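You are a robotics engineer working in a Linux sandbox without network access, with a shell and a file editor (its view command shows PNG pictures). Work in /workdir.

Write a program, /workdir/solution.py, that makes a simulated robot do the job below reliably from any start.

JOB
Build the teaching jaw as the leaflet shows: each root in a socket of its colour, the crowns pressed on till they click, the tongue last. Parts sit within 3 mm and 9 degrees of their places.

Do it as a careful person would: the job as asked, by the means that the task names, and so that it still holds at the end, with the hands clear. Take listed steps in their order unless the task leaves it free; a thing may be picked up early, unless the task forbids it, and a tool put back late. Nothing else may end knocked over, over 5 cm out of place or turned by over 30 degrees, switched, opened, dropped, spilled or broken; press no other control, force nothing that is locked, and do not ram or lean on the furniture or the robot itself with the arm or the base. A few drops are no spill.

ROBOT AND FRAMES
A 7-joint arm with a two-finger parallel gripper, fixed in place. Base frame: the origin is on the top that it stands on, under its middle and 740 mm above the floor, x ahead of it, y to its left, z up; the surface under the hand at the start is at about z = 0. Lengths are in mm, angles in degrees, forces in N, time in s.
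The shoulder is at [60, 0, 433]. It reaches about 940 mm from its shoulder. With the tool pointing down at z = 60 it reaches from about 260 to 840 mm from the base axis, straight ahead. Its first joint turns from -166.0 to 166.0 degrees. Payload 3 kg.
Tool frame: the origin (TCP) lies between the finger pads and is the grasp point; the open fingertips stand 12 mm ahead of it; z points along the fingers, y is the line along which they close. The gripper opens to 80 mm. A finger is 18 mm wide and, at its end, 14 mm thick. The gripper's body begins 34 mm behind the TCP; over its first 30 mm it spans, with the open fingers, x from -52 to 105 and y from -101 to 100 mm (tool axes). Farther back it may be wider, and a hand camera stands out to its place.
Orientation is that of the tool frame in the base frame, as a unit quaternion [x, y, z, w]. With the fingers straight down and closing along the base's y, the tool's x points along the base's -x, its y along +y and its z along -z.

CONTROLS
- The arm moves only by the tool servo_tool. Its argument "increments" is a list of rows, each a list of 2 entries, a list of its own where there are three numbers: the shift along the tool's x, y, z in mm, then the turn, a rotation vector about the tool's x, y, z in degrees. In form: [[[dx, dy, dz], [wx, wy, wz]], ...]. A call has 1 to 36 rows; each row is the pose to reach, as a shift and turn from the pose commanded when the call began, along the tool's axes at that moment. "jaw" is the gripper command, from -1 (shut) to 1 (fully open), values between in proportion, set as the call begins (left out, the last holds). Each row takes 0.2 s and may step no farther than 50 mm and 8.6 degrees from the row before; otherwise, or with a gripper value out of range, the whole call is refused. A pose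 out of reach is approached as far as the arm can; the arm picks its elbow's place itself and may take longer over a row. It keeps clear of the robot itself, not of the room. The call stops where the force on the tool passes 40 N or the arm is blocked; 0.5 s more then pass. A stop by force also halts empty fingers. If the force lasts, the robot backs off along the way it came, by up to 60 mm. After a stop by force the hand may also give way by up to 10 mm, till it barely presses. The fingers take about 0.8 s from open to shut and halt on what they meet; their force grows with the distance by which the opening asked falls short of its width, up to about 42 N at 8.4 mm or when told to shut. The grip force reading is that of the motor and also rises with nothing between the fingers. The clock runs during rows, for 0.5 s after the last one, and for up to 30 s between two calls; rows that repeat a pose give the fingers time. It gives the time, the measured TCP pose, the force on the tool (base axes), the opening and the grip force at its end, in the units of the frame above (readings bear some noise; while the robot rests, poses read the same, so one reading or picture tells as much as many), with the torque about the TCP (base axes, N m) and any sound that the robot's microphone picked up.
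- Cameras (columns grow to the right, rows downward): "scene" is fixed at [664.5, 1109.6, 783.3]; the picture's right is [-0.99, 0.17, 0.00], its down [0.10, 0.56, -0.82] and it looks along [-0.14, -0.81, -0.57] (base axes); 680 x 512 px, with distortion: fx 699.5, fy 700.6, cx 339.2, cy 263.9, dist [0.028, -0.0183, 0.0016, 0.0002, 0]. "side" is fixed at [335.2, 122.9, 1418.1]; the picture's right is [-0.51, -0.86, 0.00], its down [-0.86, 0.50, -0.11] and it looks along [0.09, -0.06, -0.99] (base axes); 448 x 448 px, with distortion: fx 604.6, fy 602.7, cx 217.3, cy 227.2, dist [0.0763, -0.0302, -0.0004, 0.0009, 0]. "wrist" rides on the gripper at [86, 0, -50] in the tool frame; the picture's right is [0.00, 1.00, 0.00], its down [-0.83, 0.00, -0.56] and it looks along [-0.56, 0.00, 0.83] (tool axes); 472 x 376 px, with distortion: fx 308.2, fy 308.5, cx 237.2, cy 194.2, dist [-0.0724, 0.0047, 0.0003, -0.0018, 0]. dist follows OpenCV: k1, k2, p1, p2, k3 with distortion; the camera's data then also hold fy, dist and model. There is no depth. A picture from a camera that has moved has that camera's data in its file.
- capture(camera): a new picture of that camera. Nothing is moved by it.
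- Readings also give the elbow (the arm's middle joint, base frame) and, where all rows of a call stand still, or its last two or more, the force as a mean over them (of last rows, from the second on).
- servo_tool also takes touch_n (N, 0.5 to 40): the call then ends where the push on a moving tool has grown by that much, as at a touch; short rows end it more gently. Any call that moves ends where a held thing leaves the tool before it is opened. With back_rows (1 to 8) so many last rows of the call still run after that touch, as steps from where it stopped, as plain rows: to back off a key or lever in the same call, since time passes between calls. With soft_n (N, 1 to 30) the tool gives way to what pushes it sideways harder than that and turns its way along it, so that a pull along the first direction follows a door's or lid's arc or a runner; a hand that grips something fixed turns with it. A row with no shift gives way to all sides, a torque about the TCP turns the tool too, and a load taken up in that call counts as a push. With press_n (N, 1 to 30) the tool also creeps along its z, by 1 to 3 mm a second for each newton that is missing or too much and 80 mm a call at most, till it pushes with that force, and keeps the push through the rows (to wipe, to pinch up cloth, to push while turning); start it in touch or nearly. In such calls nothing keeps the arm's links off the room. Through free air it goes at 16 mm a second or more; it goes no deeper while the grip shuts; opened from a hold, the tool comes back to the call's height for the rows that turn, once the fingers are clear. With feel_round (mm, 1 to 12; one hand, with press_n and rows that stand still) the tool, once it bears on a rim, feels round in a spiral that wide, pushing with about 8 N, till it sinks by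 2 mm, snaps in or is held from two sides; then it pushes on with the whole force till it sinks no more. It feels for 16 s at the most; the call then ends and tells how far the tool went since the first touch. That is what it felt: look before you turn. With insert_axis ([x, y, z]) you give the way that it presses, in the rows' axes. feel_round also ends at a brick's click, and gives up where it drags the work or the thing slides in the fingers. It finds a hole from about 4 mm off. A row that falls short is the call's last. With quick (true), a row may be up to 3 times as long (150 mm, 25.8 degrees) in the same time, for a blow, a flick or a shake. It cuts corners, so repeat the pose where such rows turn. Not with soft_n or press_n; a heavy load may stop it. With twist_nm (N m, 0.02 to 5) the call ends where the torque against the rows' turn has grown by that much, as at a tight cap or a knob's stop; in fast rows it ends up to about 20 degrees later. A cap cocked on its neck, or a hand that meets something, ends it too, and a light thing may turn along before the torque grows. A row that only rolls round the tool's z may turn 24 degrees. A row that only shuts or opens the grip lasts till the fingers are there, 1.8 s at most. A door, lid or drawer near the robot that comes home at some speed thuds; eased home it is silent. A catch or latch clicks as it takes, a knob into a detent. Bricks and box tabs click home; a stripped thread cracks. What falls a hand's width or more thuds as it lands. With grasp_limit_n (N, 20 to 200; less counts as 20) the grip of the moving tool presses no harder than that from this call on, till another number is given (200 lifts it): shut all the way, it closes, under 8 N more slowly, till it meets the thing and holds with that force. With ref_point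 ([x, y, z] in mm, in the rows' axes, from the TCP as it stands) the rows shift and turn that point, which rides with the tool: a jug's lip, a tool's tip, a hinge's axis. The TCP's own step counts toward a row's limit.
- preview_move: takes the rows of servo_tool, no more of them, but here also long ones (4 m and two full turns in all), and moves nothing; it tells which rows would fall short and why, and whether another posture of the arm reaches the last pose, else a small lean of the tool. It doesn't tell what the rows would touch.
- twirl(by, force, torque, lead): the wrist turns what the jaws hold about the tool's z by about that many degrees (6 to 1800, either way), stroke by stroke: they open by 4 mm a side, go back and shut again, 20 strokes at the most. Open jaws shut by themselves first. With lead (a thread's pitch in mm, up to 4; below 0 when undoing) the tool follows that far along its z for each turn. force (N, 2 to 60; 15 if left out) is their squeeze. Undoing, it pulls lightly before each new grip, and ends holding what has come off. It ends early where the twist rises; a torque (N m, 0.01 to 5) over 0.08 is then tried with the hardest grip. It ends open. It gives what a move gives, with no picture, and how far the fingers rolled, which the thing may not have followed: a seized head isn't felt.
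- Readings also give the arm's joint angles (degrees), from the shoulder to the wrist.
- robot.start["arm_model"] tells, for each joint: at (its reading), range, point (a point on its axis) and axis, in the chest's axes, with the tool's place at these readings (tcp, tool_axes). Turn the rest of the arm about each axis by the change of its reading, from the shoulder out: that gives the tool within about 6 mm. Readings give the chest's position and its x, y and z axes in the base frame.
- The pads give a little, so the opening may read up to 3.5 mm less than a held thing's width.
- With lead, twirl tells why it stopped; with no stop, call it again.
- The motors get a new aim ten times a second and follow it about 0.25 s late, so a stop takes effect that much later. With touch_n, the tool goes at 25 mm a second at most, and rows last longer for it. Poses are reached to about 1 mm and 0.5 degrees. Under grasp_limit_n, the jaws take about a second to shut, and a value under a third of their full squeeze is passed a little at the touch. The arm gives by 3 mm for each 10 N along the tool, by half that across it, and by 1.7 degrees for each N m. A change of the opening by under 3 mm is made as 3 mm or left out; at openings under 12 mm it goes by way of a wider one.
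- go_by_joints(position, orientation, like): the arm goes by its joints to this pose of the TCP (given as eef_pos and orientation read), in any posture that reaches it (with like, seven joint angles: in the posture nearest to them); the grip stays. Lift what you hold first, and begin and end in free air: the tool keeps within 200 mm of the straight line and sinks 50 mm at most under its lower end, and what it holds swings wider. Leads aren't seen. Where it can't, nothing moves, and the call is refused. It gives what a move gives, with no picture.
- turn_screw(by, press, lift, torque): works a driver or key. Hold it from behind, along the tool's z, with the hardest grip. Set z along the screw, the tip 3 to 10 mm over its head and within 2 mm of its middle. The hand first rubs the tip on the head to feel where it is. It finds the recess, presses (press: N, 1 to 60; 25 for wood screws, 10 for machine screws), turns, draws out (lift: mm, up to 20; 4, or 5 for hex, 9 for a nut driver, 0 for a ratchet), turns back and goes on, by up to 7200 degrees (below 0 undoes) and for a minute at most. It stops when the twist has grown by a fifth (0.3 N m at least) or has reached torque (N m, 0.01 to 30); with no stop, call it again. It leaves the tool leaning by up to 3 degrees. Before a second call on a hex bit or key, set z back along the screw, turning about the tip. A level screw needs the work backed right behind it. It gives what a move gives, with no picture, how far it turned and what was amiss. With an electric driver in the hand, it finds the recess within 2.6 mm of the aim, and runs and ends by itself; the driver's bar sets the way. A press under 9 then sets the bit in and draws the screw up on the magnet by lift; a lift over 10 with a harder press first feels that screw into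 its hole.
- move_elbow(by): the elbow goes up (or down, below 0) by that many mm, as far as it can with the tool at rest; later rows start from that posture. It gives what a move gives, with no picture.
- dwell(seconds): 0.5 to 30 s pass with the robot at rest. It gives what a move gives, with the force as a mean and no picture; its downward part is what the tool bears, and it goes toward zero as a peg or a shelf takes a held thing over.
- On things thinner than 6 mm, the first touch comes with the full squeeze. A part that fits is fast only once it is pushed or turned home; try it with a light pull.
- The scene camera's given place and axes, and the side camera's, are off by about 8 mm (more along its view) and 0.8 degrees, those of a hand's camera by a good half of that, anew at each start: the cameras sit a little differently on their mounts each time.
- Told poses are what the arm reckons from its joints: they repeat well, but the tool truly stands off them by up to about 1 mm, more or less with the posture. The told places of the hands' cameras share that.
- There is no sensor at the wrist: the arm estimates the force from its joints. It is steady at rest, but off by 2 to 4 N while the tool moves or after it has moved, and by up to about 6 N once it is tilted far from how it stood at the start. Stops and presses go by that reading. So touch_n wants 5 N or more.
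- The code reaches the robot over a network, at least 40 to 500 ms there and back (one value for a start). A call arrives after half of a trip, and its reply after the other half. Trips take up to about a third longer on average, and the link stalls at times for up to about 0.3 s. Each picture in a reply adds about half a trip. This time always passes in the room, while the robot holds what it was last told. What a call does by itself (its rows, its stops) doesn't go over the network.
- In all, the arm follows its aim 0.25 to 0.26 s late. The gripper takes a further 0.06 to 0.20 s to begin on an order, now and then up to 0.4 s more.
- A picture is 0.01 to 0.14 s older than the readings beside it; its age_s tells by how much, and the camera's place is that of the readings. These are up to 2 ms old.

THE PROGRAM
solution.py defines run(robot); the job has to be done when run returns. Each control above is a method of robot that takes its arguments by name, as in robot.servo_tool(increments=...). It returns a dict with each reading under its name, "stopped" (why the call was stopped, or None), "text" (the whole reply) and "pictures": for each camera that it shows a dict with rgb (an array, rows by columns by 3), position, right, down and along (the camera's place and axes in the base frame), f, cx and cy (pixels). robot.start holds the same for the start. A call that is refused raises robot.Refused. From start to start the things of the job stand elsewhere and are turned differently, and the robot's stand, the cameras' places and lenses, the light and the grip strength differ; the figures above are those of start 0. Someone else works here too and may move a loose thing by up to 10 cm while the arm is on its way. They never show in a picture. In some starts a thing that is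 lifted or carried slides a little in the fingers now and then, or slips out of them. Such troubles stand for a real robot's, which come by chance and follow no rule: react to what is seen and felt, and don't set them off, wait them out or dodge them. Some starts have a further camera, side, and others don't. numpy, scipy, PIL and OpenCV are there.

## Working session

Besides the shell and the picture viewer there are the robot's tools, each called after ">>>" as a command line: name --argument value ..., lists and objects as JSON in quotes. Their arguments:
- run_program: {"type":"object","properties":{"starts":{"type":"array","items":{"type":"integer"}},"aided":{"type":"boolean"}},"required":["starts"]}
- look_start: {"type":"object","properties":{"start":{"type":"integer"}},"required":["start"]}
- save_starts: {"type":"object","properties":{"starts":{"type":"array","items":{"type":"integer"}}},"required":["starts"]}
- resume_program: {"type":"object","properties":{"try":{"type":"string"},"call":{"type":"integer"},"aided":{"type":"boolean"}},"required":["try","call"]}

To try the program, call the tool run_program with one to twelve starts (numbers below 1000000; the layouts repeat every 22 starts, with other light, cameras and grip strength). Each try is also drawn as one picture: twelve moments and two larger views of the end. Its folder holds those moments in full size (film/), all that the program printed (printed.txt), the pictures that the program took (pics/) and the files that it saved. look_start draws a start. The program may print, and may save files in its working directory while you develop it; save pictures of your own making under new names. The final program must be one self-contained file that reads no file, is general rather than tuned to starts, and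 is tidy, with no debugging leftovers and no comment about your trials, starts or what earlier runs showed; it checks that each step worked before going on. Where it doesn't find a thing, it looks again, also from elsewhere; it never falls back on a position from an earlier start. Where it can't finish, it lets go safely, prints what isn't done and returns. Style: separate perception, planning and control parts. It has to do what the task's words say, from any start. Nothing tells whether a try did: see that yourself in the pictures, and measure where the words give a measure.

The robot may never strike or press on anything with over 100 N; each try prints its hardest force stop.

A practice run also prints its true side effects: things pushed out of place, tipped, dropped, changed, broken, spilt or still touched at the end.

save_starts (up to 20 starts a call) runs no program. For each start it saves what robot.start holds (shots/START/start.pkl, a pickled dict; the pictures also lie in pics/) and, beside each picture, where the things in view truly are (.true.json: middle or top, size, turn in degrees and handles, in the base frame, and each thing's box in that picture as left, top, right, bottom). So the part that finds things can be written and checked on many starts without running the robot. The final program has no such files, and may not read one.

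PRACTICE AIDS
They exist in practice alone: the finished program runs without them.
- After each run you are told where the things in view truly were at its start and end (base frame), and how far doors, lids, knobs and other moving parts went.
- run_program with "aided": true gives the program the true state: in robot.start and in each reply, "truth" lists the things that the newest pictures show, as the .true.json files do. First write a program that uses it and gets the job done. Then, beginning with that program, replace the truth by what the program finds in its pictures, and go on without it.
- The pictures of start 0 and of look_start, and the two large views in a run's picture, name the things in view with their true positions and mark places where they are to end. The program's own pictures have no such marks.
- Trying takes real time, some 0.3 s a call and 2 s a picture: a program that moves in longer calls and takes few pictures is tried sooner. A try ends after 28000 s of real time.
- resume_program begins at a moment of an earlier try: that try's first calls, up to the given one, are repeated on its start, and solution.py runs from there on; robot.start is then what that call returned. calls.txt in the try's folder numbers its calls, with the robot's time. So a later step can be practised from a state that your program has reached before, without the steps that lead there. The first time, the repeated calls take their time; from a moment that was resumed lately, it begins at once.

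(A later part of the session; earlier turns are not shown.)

```bash
cd /workdir && ls && wc -l src/*.py && cat build.sh && cat dbg_tail.py
```

```text
bak
build.sh
cal0.pkl
col.pkl
core0.py
crops.py
dbg_tail.py
ed.py
exp.py
fake.py
fitjaw.py
fitshape.py
fix.pkl
jawfit.pkl
jawfit16.pkl
m1.py
m2.py
out.txt
pics
prog.py
rect.py
runs
shape_canine.json
shape_gold.json
shape_implant.json
shape_incisor.json
shape_molar.json
shape_mstump.json
shape_premolar.json
shape_pstump.json
shape_steel.json
shape_tongue.json
shape_white.json
shape_wisdom.json
shots
solution.py
src
start0
sv.py
t_b2.py
t_box.py
t_brute.py
t_brute2.py
t_cal.py
t_col.py
t_col2.py
t_col3.py
t_cue.py
t_dbg.py
t_exp.py
t_fit.py
t_fix.py
t_fj.py
t_hold.py
t_hold2.py
t_hold3.py
t_j2.py
t_jaw.py
t_jawshape.py
t_jm.py
t_kin.py
t_leaf.py
t_moved.py
t_ortho.py
t_parts.py
t_plan.py
t_route.py
t_sh2.py
t_shapes.py
t_show.py
t_stand.py
t_tg.py
t_tongue.py
t_tray.py
t_w19.py
t_w19b.py
t_w6.py
t_why.py
t_why2.py
t_why3.py
tl.py
tune.py
v
world0.pkl
xlib.py
    84 src/00_head.py
   187 src/10_shapes.py
   151 src/20_view.py
   134 src/21_fit.py
    92 src/22_find.py
   237 src/23_parts.py
   152 src/24_scene.py
    85 src/30_kin.py
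   157 src/31_plan.py
   265 src/32_grasp.py
    83 src/40_arm.py
   455 src/50_job.py
  2082 total
#!/bin/sh
# prog.py = clean program (lines marked "# DEV" dropped); solution.py = with DEV lines + recording tail, unless called with "final"
cd /workdir && cat src/[0-9]*.py | grep -v '# DEV$' > prog.py
if [ "$1" = final ]; then cp prog.py solution.py; else cat src/[0-9]*.py dbg_tail.py > solution.py; fi


# ---- development only
import pickle, time, traceback, builtins
_run, _LOG, _OUT, _STATE = run, [], open('out.txt', 'w', buffering=1), {}
np.set_printoptions(suppress=True, precision=2, linewidth=200)
def print(*a, **k):
    builtins.print(f'[{_STATE.get("calls", 0)} p{len(_LOG)} t{_STATE.get("clock", 0):.0f}]', *a, file=_OUT)
class _Spy:
    def __init__(s, r): s._r = r; s.start = r.start; s.Refused = r.Refused; s.last = r.start; s.f = open('calls2.txt', 'w', buffering=1)
    def __getattr__(s, n):
        f = getattr(s._r, n)
        def g(**k):
            _STATE['calls'] = _STATE.get('calls', 0) + 1
            try: o = f(**k)
            except s.Refused as e:
                s.f.write(f'{_STATE["calls"]} {n} REFUSED {np.round(k.get("position", 0))} {np.round(k.get("like", 0))} {str(e)[:60]}\n'); raise
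            if n == 'capture':
                p = dict(o['pictures'][k['camera']]); p['rgb'] = cv2.imencode('.png', p['rgb'])[1]
                job = _STATE.get('job'); sc = job.scene
                dump = lambda t: t and (t.shape.name, t.pose)
                _LOG.append(dict(call=n, name=k['camera'], pic=p, truth=o.get('truth'), eef_pos=s.last['eef_pos'], orientation=s.last['orientation'], gap=s.last['finger_gap'], joints=s.last['joint angles'], clock=s.last['clock'],
                                 number=_STATE['calls'], jaw=dump(sc.jaw), fixtures=[dump(t) for t in sc.fixtures], sightings=[(dump(x.thing), x.support, x.paint, x.count) for x in sc.sightings],
                                 filled=[(a.name, b) for a, b in sc.filled], held=dump(job.held), correction=job.arm.cameras['wrist'].correction, cast=job.arm.cameras['wrist'].cast))
            elif n != 'preview_move':
                s.last = o; _STATE['clock'] = o['clock']
                if o['clock'] > 3300 and not _STATE.get('aborted'): _STATE['aborted'] = 1; raise KeyError('DEV ABORT')
                kk = {a: b for a, b in k.items() if a not in ('increments', 'like', 'orientation', 'position')}
                s.f.write(f'{_STATE["calls"]} {n} {np.round(k["increments"][-1], 1).tolist() if "increments" in k else np.round(k.get("position", 0), 1)} {kk} -> t{o["clock"]} {o["eef_pos"]} F{o["ft_force"]} gap{o["finger_gap"]} gf{o["grasp_force"]} {(o["stopped"] or "-")[:75]} {o.get("heard")} q{o["joint angles"]}\n')
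            else: s.f.write(f'{_STATE["calls"]} preview {o.get("would fall short")}\n')
            return o
        return g
_init = Job.__init__
def _job_init(self, robot): _STATE['job'] = self; _init(self, robot)
Job.__init__ = _job_init
def run(robot):
    try: _run(_Spy(robot))
    except Exception: print(traceback.format_exc()); builtins.print(traceback.format_exc()[-300:])
    finally:
        pickle.dump(dict(log=_LOG, start={k: v for k, v in robot.start.items()}), open('log.pkl', 'wb')); builtins.print('cpu', round(time.process_time()), 'filled', len(_STATE['job'].scene.filled), [(w, open('out.txt').read().count(w)) for w in ('SETBACK', 'JAM', 'NOT HOME', 'THUMB', 'survey')])
def tell_site(a, b=None):
    b = b or a; g = a.grasp; y = g.pose[:3, 1]
    return (f'lean{g.lean:.0f} askew{abs(wrap(np.degrees(np.arctan2(y[1], y[0])), 90)):.0f} roll{np.degrees(np.arcsin(y[2])):.0f} w{g.width:.1f}+{g.play} tcp{g.pose[:3, 3].round()} tools {180 - tilt_of(a.tool):.0f}->{180 - tilt_of(b.tool):.0f} cost{b.cost:.1f} '
            + ('SLANT ' if np.abs(a.hover - a.entry)[:2, 3].max() > 1 else '') + (f'seat{b.seat} z{b.rest[2, 3]:.0f}' if b.seat is not None else f'TABLE {b.rest[:2, 3].round()} tilt{tilt_of(b.rest):.0f}'))

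_push = Job.push_home
Job.push_home = lambda self: self.arm.clicked if self.held.shape in (GOLD_CROWN, STEEL_CROWN) else _push(self)
```

```bash
cd /workdir && ./build.sh && python -c "import solution" && cp -r src bak/src_015
```

```text
(no output)
```

>>> run_program --starts '[22,23,24,25,26,28,29,30,32,33,35,36]' --aided true

```text
start 22: the program ran to its end; ended at 1259 s after 725 calls; force stops 1, the hardest at 44 N; side effects: none; picture: runs/015_start22/film.png
truly, at the start (base frame, mm): teaching jaw middle [424.0, 60.0, 22.0], turned -134.0 degrees; model incisor middle [314.0, -40.0, 25.0], turned 94.0 degrees; model incisor middle [360.0, -338.0, 25.0], turned 36.0 degrees; model canine middle [476.0, 341.0, 27.0], turned -19.0 degrees; model premolar middle [663.0, 98.0, 25.0], turned -106.0 degrees; model premolar middle [279.0, 224.0, 25.0], turned 128.0 degrees; model molar stump middle [555.0, 426.0, 20.0], turned 6.0 degrees; model molar middle [398.0, -149.0, 24.0], turned 131.0 degrees; model wisdom tooth middle [308.0, 270.0, 23.0], turned -69.0 degrees; model incisor middle [249.0, -204.0, 25.0], turned -38.0 degrees; model incisor middle [257.0, -112.0, 29.0], turned 135.0 degrees; model canine middle [332.0, -110.0, 31.0], turned -135.0 degrees; model premolar middle [770.0, 141.0, 25.0], turned -143.0 degrees; model premolar stump middle [234.0, 135.0, 20.0], turned -180.0 degrees; model molar middle [588.0, 139.0, 28.0], turned 43.0 degrees; model implant middle [590.0, 306.0, 20.0], turned 26.0 degrees
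truly, at the end (base frame, mm): teaching jaw middle [424.0, 60.0, 22.0], turned -134.0 degrees; model incisor middle [383.0, 139.0, 43.0], turned -158.0 degrees; model incisor middle [344.0, 99.0, 43.0], turned -111.0 degrees; model canine middle [340.0, 79.0, 45.0], turned -91.0 degrees; model premolar middle [448.0, 133.0, 43.0], turned -22.0 degrees; model premolar middle [426.0, 140.0, 43.0], turned 166.0 degrees; model molar stump middle [474.0, 121.0, 38.0], turned -28.0 degrees; model molar middle [503.0, 104.0, 42.0], turned 148.0 degrees; model wisdom tooth middle [530.0, 86.0, 41.0], turned 145.0 degrees; model incisor middle [353.0, 116.0, 43.0], turned -128.0 degrees; model incisor middle [367.0, 130.0, 43.0], turned -142.0 degrees; model canine middle [403.0, 143.0, 45.0], turned -177.0 degrees; model premolar middle [343.0, 56.0, 43.0], turned -75.0 degrees; model premolar stump middle [351.0, 35.0, 38.0], turned 114.0 degrees; model molar middle [363.0, 9.0, 42.0], turned -61.0 degrees; model implant middle [382.0, -20.0, 38.0], turned -57.0 degrees
cpu 269 filled 20 [('SETBACK', 2), ('JAM', 0), ('NOT HOME', 0), ('THUMB', 2), ('survey', 1)]

start 23: the program ran to its end; ended at 1278 s after 679 calls; force stops 0; side effects: none; picture: runs/015_start23/film.png
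truly, at the start (base frame, mm): teaching jaw middle [423.0, 5.0, 22.0], turned -139.0 degrees; model incisor middle [164.0, -94.0, 29.0], turned -136.0 degrees; model incisor middle [234.0, 128.0, 25.0], turned -47.0 degrees; model canine middle [632.0, 316.0, 27.0], turned 96.0 degrees; model premolar middle [382.0, 257.0, 25.0], turned -145.0 degrees; model premolar middle [260.0, 158.0, 25.0], turned -141.0 degrees; model molar stump middle [354.0, 211.0, 20.0], turned -155.0 degrees; model molar middle [272.0, -206.0, 28.0], turned -46.0 degrees; model wisdom tooth middle [580.0, 301.0, 23.0], turned -45.0 degrees; model incisor middle [211.0, -329.0, 25.0], turned -39.0 degrees; model incisor middle [312.0, -110.0, 25.0], turned 6.0 degrees; model canine middle [314.0, -336.0, 27.0], turned -70.0 degrees; model premolar middle [789.0, 88.0, 25.0], turned 40.0 degrees; model premolar stump middle [336.0, -226.0, 20.0], turned 52.0 degrees; model molar middle [705.0, 149.0, 24.0], turned 109.0 degrees; model implant middle [668.0, 202.0, 20.0], turned 54.0 degrees
truly, at the end (base frame, mm): teaching jaw middle [423.0, 5.0, 22.0], turned -139.0 degrees; model incisor middle [357.0, 67.0, 43.0], turned -131.0 degrees; model incisor middle [346.0, 51.0, 43.0], turned -115.0 degrees; model canine middle [409.0, 90.0, 45.0], turned 176.0 degrees; model premolar middle [431.0, 86.0, 43.0], turned 162.0 degrees; model premolar middle [342.0, 8.0, 43.0], turned 100.0 degrees; model molar stump middle [477.0, 62.0, 38.0], turned 147.0 degrees; model molar middle [505.0, 42.0, 42.0], turned -37.0 degrees; model wisdom tooth middle [531.0, 22.0, 41.0], turned -39.0 degrees; model incisor middle [372.0, 79.0, 43.0], turned -147.0 degrees; model incisor middle [389.0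, 87.0, 43.0], turned -163.0 degrees; model canine middle [341.0, 31.0, 45.0], turned -95.0 degrees; model premolar middle [453.0, 77.0, 43.0], turned -26.0 degrees; model premolar stump middle [348.0, -14.0, 38.0], turned 109.0 degrees; model molar middle [359.0, -41.0, 42.0], turned 114.0 degrees; model implant middle [374.0, -71.0, 38.0], turned 119.0 degrees
cpu 320 filled 20 [('SETBACK', 2), ('JAM', 0), ('NOT HOME', 0), ('THUMB', 2), ('survey', 1)]

start 24: the program ran to its end; ended at 1400 s after 713 calls; force stops 0; side effects: none; picture: runs/015_start24/film.png
truly, at the start (base frame, mm): teaching jaw middle [445.0, 177.0, 22.0], turned -135.0 degrees; model incisor middle [311.0, 105.0, 25.0], turned 9.0 degrees; model incisor middle [279.0, 75.0, 29.0], turned -44.0 degrees; model canine middle [706.0, 351.0, 27.0], turned 43.0 degrees; model premolar middle [408.0, 386.0, 25.0], turned -109.0 degrees; model premolar middle [277.0, 229.0, 25.0], turned 113.0 degrees; model molar stump middle [762.0, 320.0, 20.0], turned 142.0 degrees; model molar middle [369.0, -77.0, 24.0], turned -143.0 degrees; model wisdom tooth middle [275.0, 294.0, 23.0], turned 144.0 degrees; model incisor middle [241.0, 36.0, 29.0], turned 46.0 degrees; model incisor middle [405.0, -31.0, 25.0], turned -122.0 degrees; model canine middle [318.0, -148.0, 27.0], turned -97.0 degrees; model premolar middle [331.0, 316.0, 25.0], turned -146.0 degrees; model premolar stump middle [316.0, 39.0, 24.0], turned -134.0 degrees; model molar middle [791.0, 405.0, 24.0], turned -148.0 degrees; model implant middle [676.0, 391.0, 20.0], turned -133.0 degrees
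truly, at the end (base frame, mm): teaching jaw middle [444.0, 177.0, 22.0], turned -135.0 degrees; model incisor middle [365.0, 217.0, 43.0], turned -112.0 degrees; model incisor middle [405.0, 257.0, 43.0], turned -159.0 degrees; model canine middle [361.0, 197.0, 45.0], turned -92.0 degrees; model premolar middle [470.0, 251.0, 43.0], turned 157.0 degrees; model premolar middle [364.0, 175.0, 43.0], turned 104.0 degrees; model molar stump middle [495.0, 238.0, 38.0], turned 151.0 degrees; model molar middle [384.0, 127.0, 42.0], turned 118.0 degrees; model wisdom tooth middle [551.0, 202.0, 41.0], turned 145.0 degrees; model incisor middle [388.0, 247.0, 43.0], turned -143.0 degrees; model incisor middle [375.0, 234.0, 43.0], turned -128.0 degrees; model canine middle [425.0, 261.0, 45.0], turned -178.0 degrees; model premolar middle [447.0, 258.0, 43.0], turned 166.0 degrees; model premolar stump middle [371.0, 153.0, 38.0], turned 113.0 degrees; model molar middle [524.0, 220.0, 42.0], turned -33.0 degrees; model implant middle [401.0, 98.0, 38.0], turned 123.0 degrees
cpu 275 filled 20 [('SETBACK', 1), ('JAM', 0), ('NOT HOME', 0), ('THUMB', 2), ('survey', 1)]

start 25: the program ran to its end; ended at 1357 s after 664 calls; force stops 0; side effects: none; picture: runs/015_start25/film.png
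truly, at the start (base frame, mm): teaching jaw middle [423.0, 7.0, 22.0], turned -132.0 degrees; model incisor middle [229.0, -90.0, 29.0], turned -34.0 degrees; model incisor middle [291.0, -258.0, 25.0], turned 25.0 degrees; model canine middle [781.0, 175.0, 27.0], turned -90.0 degrees; model premolar middle [737.0, 87.0, 25.0], turned 52.0 degrees; model premolar middle [234.0, 44.0, 25.0], turned 28.0 degrees; model molar stump middle [232.0, 134.0, 20.0], turned -139.0 degrees; model molar middle [375.0, -196.0, 24.0], turned -15.0 degrees; model wisdom tooth middle [692.0, 229.0, 23.0], turned -69.0 degrees; model incisor middle [193.0, -130.0, 29.0], turned 48.0 degrees; model incisor middle [232.0, -30.0, 25.0], turned -178.0 degrees; model canine middle [114.0, -314.0, 27.0], turned 177.0 degrees; model premolar middle [564.0, 332.0, 25.0], turned 43.0 degrees; model premolar stump middle [369.0, -354.0, 20.0], turned -169.0 degrees; model molar middle [363.0, 268.0, 24.0], turned 73.0 degrees; model implant middle [387.0, 207.0, 20.0], turned 37.0 degrees
truly, at the end (base frame, mm): teaching jaw middle [423.0, 7.0, 22.0], turned -132.0 degrees; model incisor middle [341.0, 43.0, 43.0], turned -108.0 degrees; model incisor middle [350.0, 60.0, 43.0], turned -125.0 degrees; model canine middle [338.0, 22.0, 45.0], turned -89.0 degrees; model premolar middle [342.0, 0.0, 43.0], turned -73.0 degrees; model premolar middle [422.0, 88.0, 43.0], turned -12.0 degrees; model molar stump middle [470.0, 70.0, 38.0], turned 154.0 degrees; model molar middle [500.0, 53.0, 42.0], turned -30.0 degrees; model wisdom tooth middle [402.0, -101.0, 41.0], turned -52.0 degrees; model incisor middle [363.0, 74.0, 43.0], turned -140.0 degrees; model incisor middle [379.0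, 84.0, 43.0], turned -157.0 degrees; model canine middle [399.0, 89.0, 45.0], turned -176.0 degrees; model premolar middle [444.0, 81.0, 43.0], turned -20.0 degrees; model premolar stump middle [351.0, -21.0, 38.0], turned -65.0 degrees; model molar middle [364.0, -47.0, 42.0], turned 121.0 degrees; model implant middle [384.0, -75.0, 38.0], turned -54.0 degrees
cpu 286 filled 20 [('SETBACK', 0), ('JAM', 0), ('NOT HOME', 0), ('THUMB', 2), ('survey', 1)]

start 26: the program ran to its end; ended at 1325 s after 723 calls; force stops 0; side effects: none; picture: runs/015_start26/film.png
truly, at the start (base frame, mm): teaching jaw middle [428.0, -1.0, 22.0], turned -132.0 degrees; model incisor middle [181.0, -108.0, 29.0], turned -136.0 degrees; model incisor middle [221.0, 101.0, 25.0], turned 34.0 degrees; model canine middle [615.0, 258.0, 27.0], turned 178.0 degrees; model premolar middle [727.0, 74.0, 25.0], turned 62.0 degrees; model premolar middle [203.0, 49.0, 25.0], turned -150.0 degrees; model molar stump middle [632.0, 33.0, 20.0], turned -148.0 degrees; model molar middle [346.0, -251.0, 24.0], turned 43.0 degrees; model wisdom tooth middle [707.0, 152.0, 23.0], turned 164.0 degrees; model incisor middle [240.0, 70.0, 25.0], turned 153.0 degrees; model incisor middle [245.0, -285.0, 25.0], turned 61.0 degrees; model canine middle [391.0, -357.0, 27.0], turned 15.0 degrees; model premolar middle [455.0, 323.0, 25.0], turned -153.0 degrees; model premolar stump middle [391.0, -180.0, 20.0], turned 27.0 degrees; model molar middle [443.0, 231.0, 24.0], turned -112.0 degrees; model implant middle [348.0, 143.0, 20.0], turned 90.0 degrees
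truly, at the end (base frame, mm): teaching jaw middle [428.0, -1.0, 22.0], turned -132.0 degrees; model incisor middle [369.0, 66.0, 43.0], turned -141.0 degrees; model incisor middle [356.0, 52.0, 43.0], turned -125.0 degrees; model canine middle [405.0, 81.0, 45.0], turned -176.0 degrees; model premolar middle [348.0, -8.0, 43.0], turned 107.0 degrees; model premolar middle [428.0, 80.0, 43.0], turned 169.0 degrees; model molar stump middle [476.0, 62.0, 38.0], turned 154.0 degrees; model molar middle [506.0, 45.0, 42.0], turned 150.0 degrees; model wisdom tooth middle [534.0, 29.0, 41.0], turned 147.0 degrees; model incisor middle [385.0, 76.0, 43.0], turned -157.0 degrees; model incisor middle [347.0, 35.0, 43.0], turned -108.0 degrees; model canine middle [344.0, 14.0, 45.0], turned -90.0 degrees; model premolar middle [450.0, 73.0, 43.0], turned -20.0 degrees; model premolar stump middle [356.0, -29.0, 38.0], turned -65.0 degrees; model molar middle [370.0, -55.0, 42.0], turned -59.0 degrees; model implant middle [389.0, -83.0, 38.0], turned 126.0 degrees
cpu 325 filled 20 [('SETBACK', 1), ('JAM', 0), ('NOT HOME', 0), ('THUMB', 2), ('survey', 1)]

start 28: the program ran to its end; ended at 2950 s after 1356 calls; force stops 0; side effects: none; picture: runs/015_start28/film.png
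truly, at the start (base frame, mm): teaching jaw middle [494.0, 66.0, 22.0], turned -135.0 degrees; model incisor middle [287.0, -211.0, 25.0], turned 166.0 degrees; model incisor middle [311.0, -167.0, 25.0], turned -16.0 degrees; model canine middle [451.0, 344.0, 27.0], turned -83.0 degrees; model premolar middle [756.0, 328.0, 25.0], turned -124.0 degrees; model premolar middle [370.0, 169.0, 25.0], turned -64.0 degrees; model molar stump middle [706.0, 359.0, 20.0], turned 131.0 degrees; model molar middle [365.0, -148.0, 28.0], turned -45.0 degrees; model wisdom tooth middle [536.0, 331.0, 23.0], turned -166.0 degrees; model incisor middle [215.0, -234.0, 25.0], turned 89.0 degrees; model incisor middle [272.0, 125.0, 25.0], turned -95.0 degrees; model canine middle [325.0, 203.0, 27.0], turned -111.0 degrees; model premolar middle [355.0, 259.0, 25.0], turned -154.0 degrees; model premolar stump middle [364.0, -15.0, 20.0], turned -143.0 degrees; model molar middle [769.0, 241.0, 24.0], turned 115.0 degrees; model implant middle [688.0, 197.0, 24.0], turned 135.0 degrees
truly, at the end (base frame, mm): teaching jaw middle [494.0, 66.0, 22.0], turned -135.0 degrees; model incisor middle [424.0, 122.0, 43.0], turned -127.0 degrees; model incisor middle [454.0, 145.0, 43.0], turned -159.0 degrees; model canine middle [410.0, 85.0, 45.0], turned -91.0 degrees; model premolar middle [413.0, 63.0, 43.0], turned 104.0 degrees; model premolar middle [497.0, 146.0, 43.0], turned -14.0 degrees; model molar stump middle [544.0, 127.0, 38.0], turned 152.0 degrees; model molar middle [574.0, 109.0, 42.0], turned -33.0 degrees; model wisdom tooth middle [600.0, 91.0, 41.0], turned 145.0 degrees; model incisor middle [437.0, 135.0, 43.0], turned -143.0 degrees; model incisor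 middle [414.0, 106.0, 43.0], turned -110.0 degrees; model canine middle [474.0, 149.0, 45.0], turned -179.0 degrees; model premolar middle [518.0, 139.0, 43.0], turned 157.0 degrees; model premolar stump middle [421.0, 41.0, 38.0], turned -67.0 degrees; model molar middle [434.0, 15.0, 42.0], turned 119.0 degrees; model implant middle [688.0, 197.0, 24.0], turned 135.0 degrees
cpu 2060 filled 15 [('SETBACK', 32), ('JAM', 0), ('NOT HOME', 0), ('THUMB', 0), ('survey', 4)]

start 29: the program ran to its end; ended at 1451 s after 710 calls; force stops 0; side effects: none; picture: runs/015_start29/film.png
truly, at the start (base frame, mm): teaching jaw middle [480.0, 72.0, 22.0], turned -135.0 degrees; model incisor middle [255.0, -38.0, 29.0], turned -135.0 degrees; model incisor middle [361.0, -11.0, 25.0], turned 65.0 degrees; model canine middle [801.0, 154.0, 27.0], turned 163.0 degrees; model premolar middle [766.0, 183.0, 25.0], turned 62.0 degrees; model premolar middle [293.0, 0.0, 29.0], turned 135.0 degrees; model molar stump middle [769.0, 116.0, 20.0], turned 92.0 degrees; model molar middle [335.0, -220.0, 24.0], turned -4.0 degrees; model wisdom tooth middle [687.0, 365.0, 23.0], turned -17.0 degrees; model incisor middle [291.0, -75.0, 29.0], turned 45.0 degrees; model incisor middle [233.0, 75.0, 25.0], turned 145.0 degrees; model canine middle [403.0, -110.0, 31.0], turned -135.0 degrees; model premolar middle [858.0, 68.0, 25.0], turned -98.0 degrees; model premolar stump middle [362.0, 268.0, 20.0], turned 86.0 degrees; model molar middle [750.0, 311.0, 24.0], turned -40.0 degrees; model implant middle [554.0, 357.0, 20.0], turned 58.0 degrees
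truly, at the end (base frame, mm): teaching jaw middle [480.0, 72.0, 22.0], turned -135.0 degrees; model incisor middle [401.0, 111.0, 43.0], turned -111.0 degrees; model incisor middle [440.0, 151.0, 43.0], turned -160.0 degrees; model canine middle [396.0, 91.0, 45.0], turned -92.0 degrees; model premolar middle [505.0, 145.0, 43.0], turned -23.0 degrees; model premolar middle [483.0, 152.0, 43.0], turned 167.0 degrees; model molar stump middle [530.0, 133.0, 38.0], turned 151.0 degrees; model molar middle [419.0, 21.0, 42.0], turned 119.0 degrees; model wisdom tooth middle [587.0, 96.0, 41.0], turned -35.0 degrees; model incisor middle [410.0, 128.0, 43.0], turned -129.0 degrees; model incisor middle [423.0, 141.0, 43.0], turned -143.0 degrees; model canine middle [460.0, 155.0, 45.0], turned -179.0 degrees; model premolar middle [399.0, 68.0, 43.0], turned -76.0 degrees; model premolar stump middle [407.0, 47.0, 38.0], turned 113.0 degrees; model molar middle [560.0, 115.0, 42.0], turned -33.0 degrees; model implant middle [437.0, -8.0, 38.0], turned -57.0 degrees
cpu 378 filled 20 [('SETBACK', 1), ('JAM', 0), ('NOT HOME', 0), ('THUMB', 2), ('survey', 1)]

start 30: the program ran to its end; ended at 1412 s after 767 calls; force stops 0; side effects: none; picture: runs/015_start30/film.png
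truly, at the start (base frame, mm): teaching jaw middle [418.0, 140.0, 22.0], turned -134.0 degrees; model incisor middle [184.0, 33.0, 29.0], turned -135.0 degrees; model incisor middle [231.0, 296.0, 25.0], turned 175.0 degrees; model canine middle [610.0, 173.0, 27.0], turned -91.0 degrees; model premolar middle [359.0, 353.0, 25.0], turned -46.0 degrees; model premolar middle [381.0, -63.0, 25.0], turned -129.0 degrees; model molar stump middle [482.0, 425.0, 20.0], turned -83.0 degrees; model molar middle [294.0, -78.0, 28.0], turned -45.0 degrees; model wisdom tooth middle [290.0, 367.0, 23.0], turned -124.0 degrees; model incisor middle [281.0, 235.0, 25.0], turned 146.0 degrees; model incisor middle [223.0, 229.0, 25.0], turned 76.0 degrees; model canine middle [322.0, -211.0, 27.0], turned 117.0 degrees; model premolar middle [758.0, 305.0, 25.0], turned -77.0 degrees; model premolar stump middle [278.0, -159.0, 20.0], turned -12.0 degrees; model molar middle [658.0, 311.0, 24.0], turned -50.0 degrees; model implant middle [393.0, 385.0, 20.0], turned 75.0 degrees
truly, at the end (base frame, mm): teaching jaw middle [418.0, 140.0, 22.0], turned -134.0 degrees; model incisor middle [337.0, 179.0, 43.0], turned -110.0 degrees; model incisor middle [347.0, 195.0, 43.0], turned -127.0 degrees; model canine middle [396.0, 224.0, 45.0], turned -178.0 degrees; model premolar middle [441.0, 214.0, 43.0], turned 158.0 degrees; model premolar middle [419.0, 221.0, 43.0], turned -13.0 degrees; model molar stump middle [467.0, 202.0, 38.0], turned -27.0 degrees; model molar middle [358.0, 89.0, 42.0], turned 119.0 degrees; model wisdom tooth middle [523.0, 167.0, 41.0], turned 146.0 degrees; model incisor middle [376.0, 219.0, 43.0], turned -157.0 degrees; model incisor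 middle [360.0, 209.0, 43.0], turned -141.0 degrees; model canine middle [333.0, 159.0, 45.0], turned -91.0 degrees; model premolar middle [337.0, 136.0, 43.0], turned -75.0 degrees; model premolar stump middle [345.0, 115.0, 38.0], turned -66.0 degrees; model molar middle [497.0, 185.0, 42.0], turned -32.0 degrees; model implant middle [376.0, 60.0, 38.0], turned -56.0 degrees
cpu 289 filled 20 [('SETBACK', 1), ('JAM', 2), ('NOT HOME', 0), ('THUMB', 2), ('survey', 1)]

start 32: the program ran to its end; ended at 2480 s after 1009 calls; force stops 0; side effects: none; picture: runs/015_start32/film.png
truly, at the start (base frame, mm): teaching jaw middle [479.0, 70.0, 22.0], turned -136.0 degrees; model incisor middle [469.0, -144.0, 25.0], turned 51.0 degrees; model incisor middle [318.0, -18.0, 29.0], turned -49.0 degrees; model canine middle [500.0, 405.0, 27.0], turned -101.0 degrees; model premolar middle [709.0, 319.0, 25.0], turned -155.0 degrees; model premolar middle [284.0, 22.0, 29.0], turned 131.0 degrees; model molar stump middle [276.0, 136.0, 20.0], turned -104.0 degrees; model molar middle [345.0, -132.0, 28.0], turned -49.0 degrees; model wisdom tooth middle [464.0, 329.0, 23.0], turned 16.0 degrees; model incisor middle [426.0, -254.0, 25.0], turned -61.0 degrees; model incisor middle [304.0, -333.0, 25.0], turned -63.0 degrees; model canine middle [373.0, -293.0, 27.0], turned 77.0 degrees; model premolar middle [807.0, 376.0, 25.0], turned 77.0 degrees; model premolar stump middle [427.0, 270.0, 20.0], turned -73.0 degrees; model molar middle [765.0, 284.0, 24.0], turned 42.0 degrees; model implant middle [643.0, 343.0, 20.0], turned 143.0 degrees
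truly, at the end (base frame, mm): teaching jaw middle [479.0, 70.0, 22.0], turned -136.0 degrees; model incisor middle [441.0, 151.0, 43.0], turned -159.0 degrees; model incisor middle [400.0, 112.0, 43.0], turned -113.0 degrees; model canine middle [396.0, 92.0, 45.0], turned -93.0 degrees; model premolar middle [505.0, 143.0, 43.0], turned 157.0 degrees; model premolar middle [483.0, 151.0, 43.0], turned 164.0 degrees; model molar stump middle [531.0, 130.0, 38.0], turned 151.0 degrees; model molar middle [418.0, 21.0, 42.0], turned -63.0 degrees; model wisdom tooth middle [586.0, 93.0, 41.0], turned -36.0 degrees; model incisor middle [411.0, 128.0, 43.0], turned -129.0 degrees; model incisor middle [424.0, 141.0, 43.0], turned -144.0 degrees; model canine middle [461.0, 154.0, 45.0], turned -180.0 degrees; model premolar middle [398.0, 69.0, 43.0], turned -77.0 degrees; model premolar stump middle [405.0, 47.0, 38.0], turned -68.0 degrees; model molar middle [560.0, 112.0, 42.0], turned -33.0 degrees; model implant middle [434.0, -9.0, 38.0], turned 122.0 degrees
cpu 2457 filled 18 [('SETBACK', 32), ('JAM', 0), ('NOT HOME', 0), ('THUMB', 2), ('survey', 4)]

start 33: the program ran to its end; ended at 1670 s after 756 calls; force stops 0; side effects: none; picture: runs/015_start33/film.png
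truly, at the start (base frame, mm): teaching jaw middle [483.0, 82.0, 22.0], turned -133.0 degrees; model incisor middle [269.0, 71.0, 25.0], turned -7.0 degrees; model incisor middle [302.0, 115.0, 25.0], turned -40.0 degrees; model canine middle [415.0, 318.0, 27.0], turned -73.0 degrees; model premolar middle [620.0, 323.0, 25.0], turned -138.0 degrees; model premolar middle [277.0, 7.0, 29.0], turned 133.0 degrees; model molar stump middle [338.0, 257.0, 20.0], turned 153.0 degrees; model molar middle [325.0, -276.0, 24.0], turned -125.0 degrees; model wisdom tooth middle [883.0, 225.0, 23.0], turned 57.0 degrees; model incisor middle [425.0, -163.0, 25.0], turned -149.0 degrees; model incisor middle [459.0, -109.0, 25.0], turned 161.0 degrees; model canine middle [451.0, -258.0, 27.0], turned -146.0 degrees; model premolar middle [398.0, 237.0, 25.0], turned -167.0 degrees; model premolar stump middle [348.0, -69.0, 24.0], turned -137.0 degrees; model molar middle [551.0, 384.0, 24.0], turned 126.0 degrees; model implant middle [791.0, 222.0, 20.0], turned -36.0 degrees
truly, at the end (base frame, mm): teaching jaw middle [483.0, 82.0, 22.0], turned -133.0 degrees; model incisor middle [440.0, 160.0, 43.0], turned -157.0 degrees; model incisor middle [402.0, 119.0, 43.0], turned -108.0 degrees; model canine middle [461.0, 165.0, 45.0], turned -176.0 degrees; model premolar middle [505.0, 156.0, 43.0], turned 159.0 degrees; model premolar middle [402.0, 76.0, 43.0], turned 105.0 degrees; model molar stump middle [531.0, 145.0, 38.0], turned 154.0 degrees; model molar middle [424.0, 29.0, 42.0], turned -59.0 degrees; model wisdom tooth middle [462.0, -25.0, 41.0], turned 127.0 degrees; model incisor middle [411.0, 136.0, 43.0], turned -125.0 degrees; model incisor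 middle [424.0, 150.0, 43.0], turned -141.0 degrees; model canine middle [399.0, 99.0, 45.0], turned -89.0 degrees; model premolar middle [483.0, 163.0, 43.0], turned 167.0 degrees; model premolar stump middle [411.0, 55.0, 38.0], turned -65.0 degrees; model molar middle [561.0, 128.0, 42.0], turned 149.0 degrees; model implant middle [443.0, 1.0, 38.0], turned -55.0 degrees
cpu 1333 filled 20 [('SETBACK', 6), ('JAM', 1), ('NOT HOME', 0), ('THUMB', 2), ('survey', 1)]

start 35: the program ran to its end; ended at 3060 s after 1062 calls; force stops 0; side effects: none; picture: runs/015_start35/film.png
truly, at the start (base frame, mm): teaching jaw middle [460.0, 253.0, 22.0], turned -132.0 degrees; model incisor middle [249.0, 276.0, 25.0], turned -93.0 degrees; model incisor middle [294.0, 140.0, 29.0], turned -45.0 degrees; model canine middle [729.0, 498.0, 27.0], turned -48.0 degrees; model premolar middle [763.0, 352.0, 25.0], turned 35.0 degrees; model premolar middle [388.0, -59.0, 25.0], turned -176.0 degrees; model molar stump middle [255.0, 344.0, 20.0], turned 99.0 degrees; model molar middle [267.0, -105.0, 24.0], turned -34.0 degrees; model wisdom tooth middle [832.0, 357.0, 23.0], turned -124.0 degrees; model incisor middle [368.0, 65.0, 29.0], turned 56.0 degrees; model incisor middle [293.0, 65.0, 29.0], turned 135.0 degrees; model canine middle [204.0, 253.0, 27.0], turned 168.0 degrees; model premolar middle [750.0, 303.0, 25.0], turned -147.0 degrees; model premolar stump middle [392.0, 12.0, 20.0], turned 121.0 degrees; model molar middle [376.0, 455.0, 24.0], turned 159.0 degrees; model implant middle [654.0, 284.0, 20.0], turned -145.0 degrees
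truly, at the end (base frame, mm): teaching jaw middle [460.0, 253.0, 22.0], turned -132.0 degrees; model incisor middle [379.0, 288.0, 43.0], turned -107.0 degrees; model incisor middle [416.0, 330.0, 43.0], turned -153.0 degrees; model canine middle [376.0, 267.0, 45.0], turned -88.0 degrees; model premolar middle [380.0, 246.0, 43.0], turned 107.0 degrees; model premolar middle [481.0, 327.0, 43.0], turned 161.0 degrees; model molar stump middle [508.0, 316.0, 38.0], turned 154.0 degrees; model molar middle [538.0, 301.0, 42.0], turned -30.0 degrees; model wisdom tooth middle [565.0, 284.0, 41.0], turned -32.0 degrees; model incisor middle [400.0, 320.0, 43.0], turned -138.0 degrees; model incisor middle [387.0, 305.0, 43.0], turned -121.0 degrees; model canine middle [436.0, 335.0, 45.0], turned -175.0 degrees; model premolar middle [459.0, 334.0, 43.0], turned -11.0 degrees; model premolar stump middle [389.0, 224.0, 38.0], turned -65.0 degrees; model molar middle [403.0, 199.0, 42.0], turned 121.0 degrees; model implant middle [422.0, 171.0, 38.0], turned 126.0 degrees
cpu 2735 filled 19 [('SETBACK', 28), ('JAM', 0), ('NOT HOME', 0), ('THUMB', 2), ('survey', 4)]

start 36: the program ran to its end; ended at 2427 s after 1106 calls; force stops 0; side effects: none; picture: runs/015_start36/film.png
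truly, at the start (base frame, mm): teaching jaw middle [409.0, 142.0, 22.0], turned -135.0 degrees; model incisor middle [318.0, 26.0, 25.0], turned -167.0 degrees; model incisor middle [235.0, 252.0, 25.0], turned -82.0 degrees; model canine middle [591.0, 294.0, 31.0], turned 49.0 degrees; model premolar middle [725.0, 242.0, 25.0], turned 180.0 degrees; model premolar middle [345.0, 296.0, 25.0], turned 45.0 degrees; model molar stump middle [298.0, 318.0, 20.0], turned 93.0 degrees; model molar middle [324.0, -123.0, 24.0], turned -54.0 degrees; model wisdom tooth middle [741.0, 437.0, 23.0], turned 57.0 degrees; model incisor middle [267.0, 278.0, 25.0], turned 156.0 degrees; model incisor middle [257.0, -41.0, 29.0], turned 135.0 degrees; model canine middle [332.0, -40.0, 31.0], turned -135.0 degrees; model premolar middle [638.0, 343.0, 25.0], turned -158.0 degrees; model premolar stump middle [366.0, -75.0, 20.0], turned -18.0 degrees; model molar middle [677.0, 377.0, 24.0], turned 140.0 degrees; model implant middle [423.0, 340.0, 11.0], turned -62.0 degrees
truly, at the end (base frame, mm): teaching jaw middle [409.0, 142.0, 22.0], turned -135.0 degrees; model incisor middle [353.0, 212.0, 43.0], turned -142.0 degrees; model incisor middle [339.0, 199.0, 43.0], turned -127.0 degrees; model canine middle [326.0, 162.0, 45.0], turned -91.0 degrees; model premolar middle [329.0, 139.0, 43.0], turned 104.0 degrees; model premolar middle [412.0, 223.0, 43.0], turned -14.0 degrees; model molar stump middle [460.0, 203.0, 38.0], turned -28.0 degrees; model molar middle [489.0, 185.0, 42.0], turned -33.0 degrees; model wisdom tooth middle [516.0, 167.0, 41.0], turned 145.0 degrees; model incisor middle [370.0, 222.0, 43.0], turned -159.0 degrees; model incisor middle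 [330.0, 182.0, 43.0], turned -111.0 degrees; model canine middle [390.0, 226.0, 45.0], turned -178.0 degrees; model premolar middle [434.0, 216.0, 43.0], turned 157.0 degrees; model premolar stump middle [336.0, 118.0, 38.0], turned -67.0 degrees; model molar middle [349.0, 92.0, 42.0], turned 119.0 degrees; model implant middle [366.0, 62.0, 38.0], turned -57.0 degrees
cpu 567 filled 20 [('SETBACK', 4), ('JAM', 0), ('NOT HOME', 0), ('THUMB', 2), ('survey', 3)]
```

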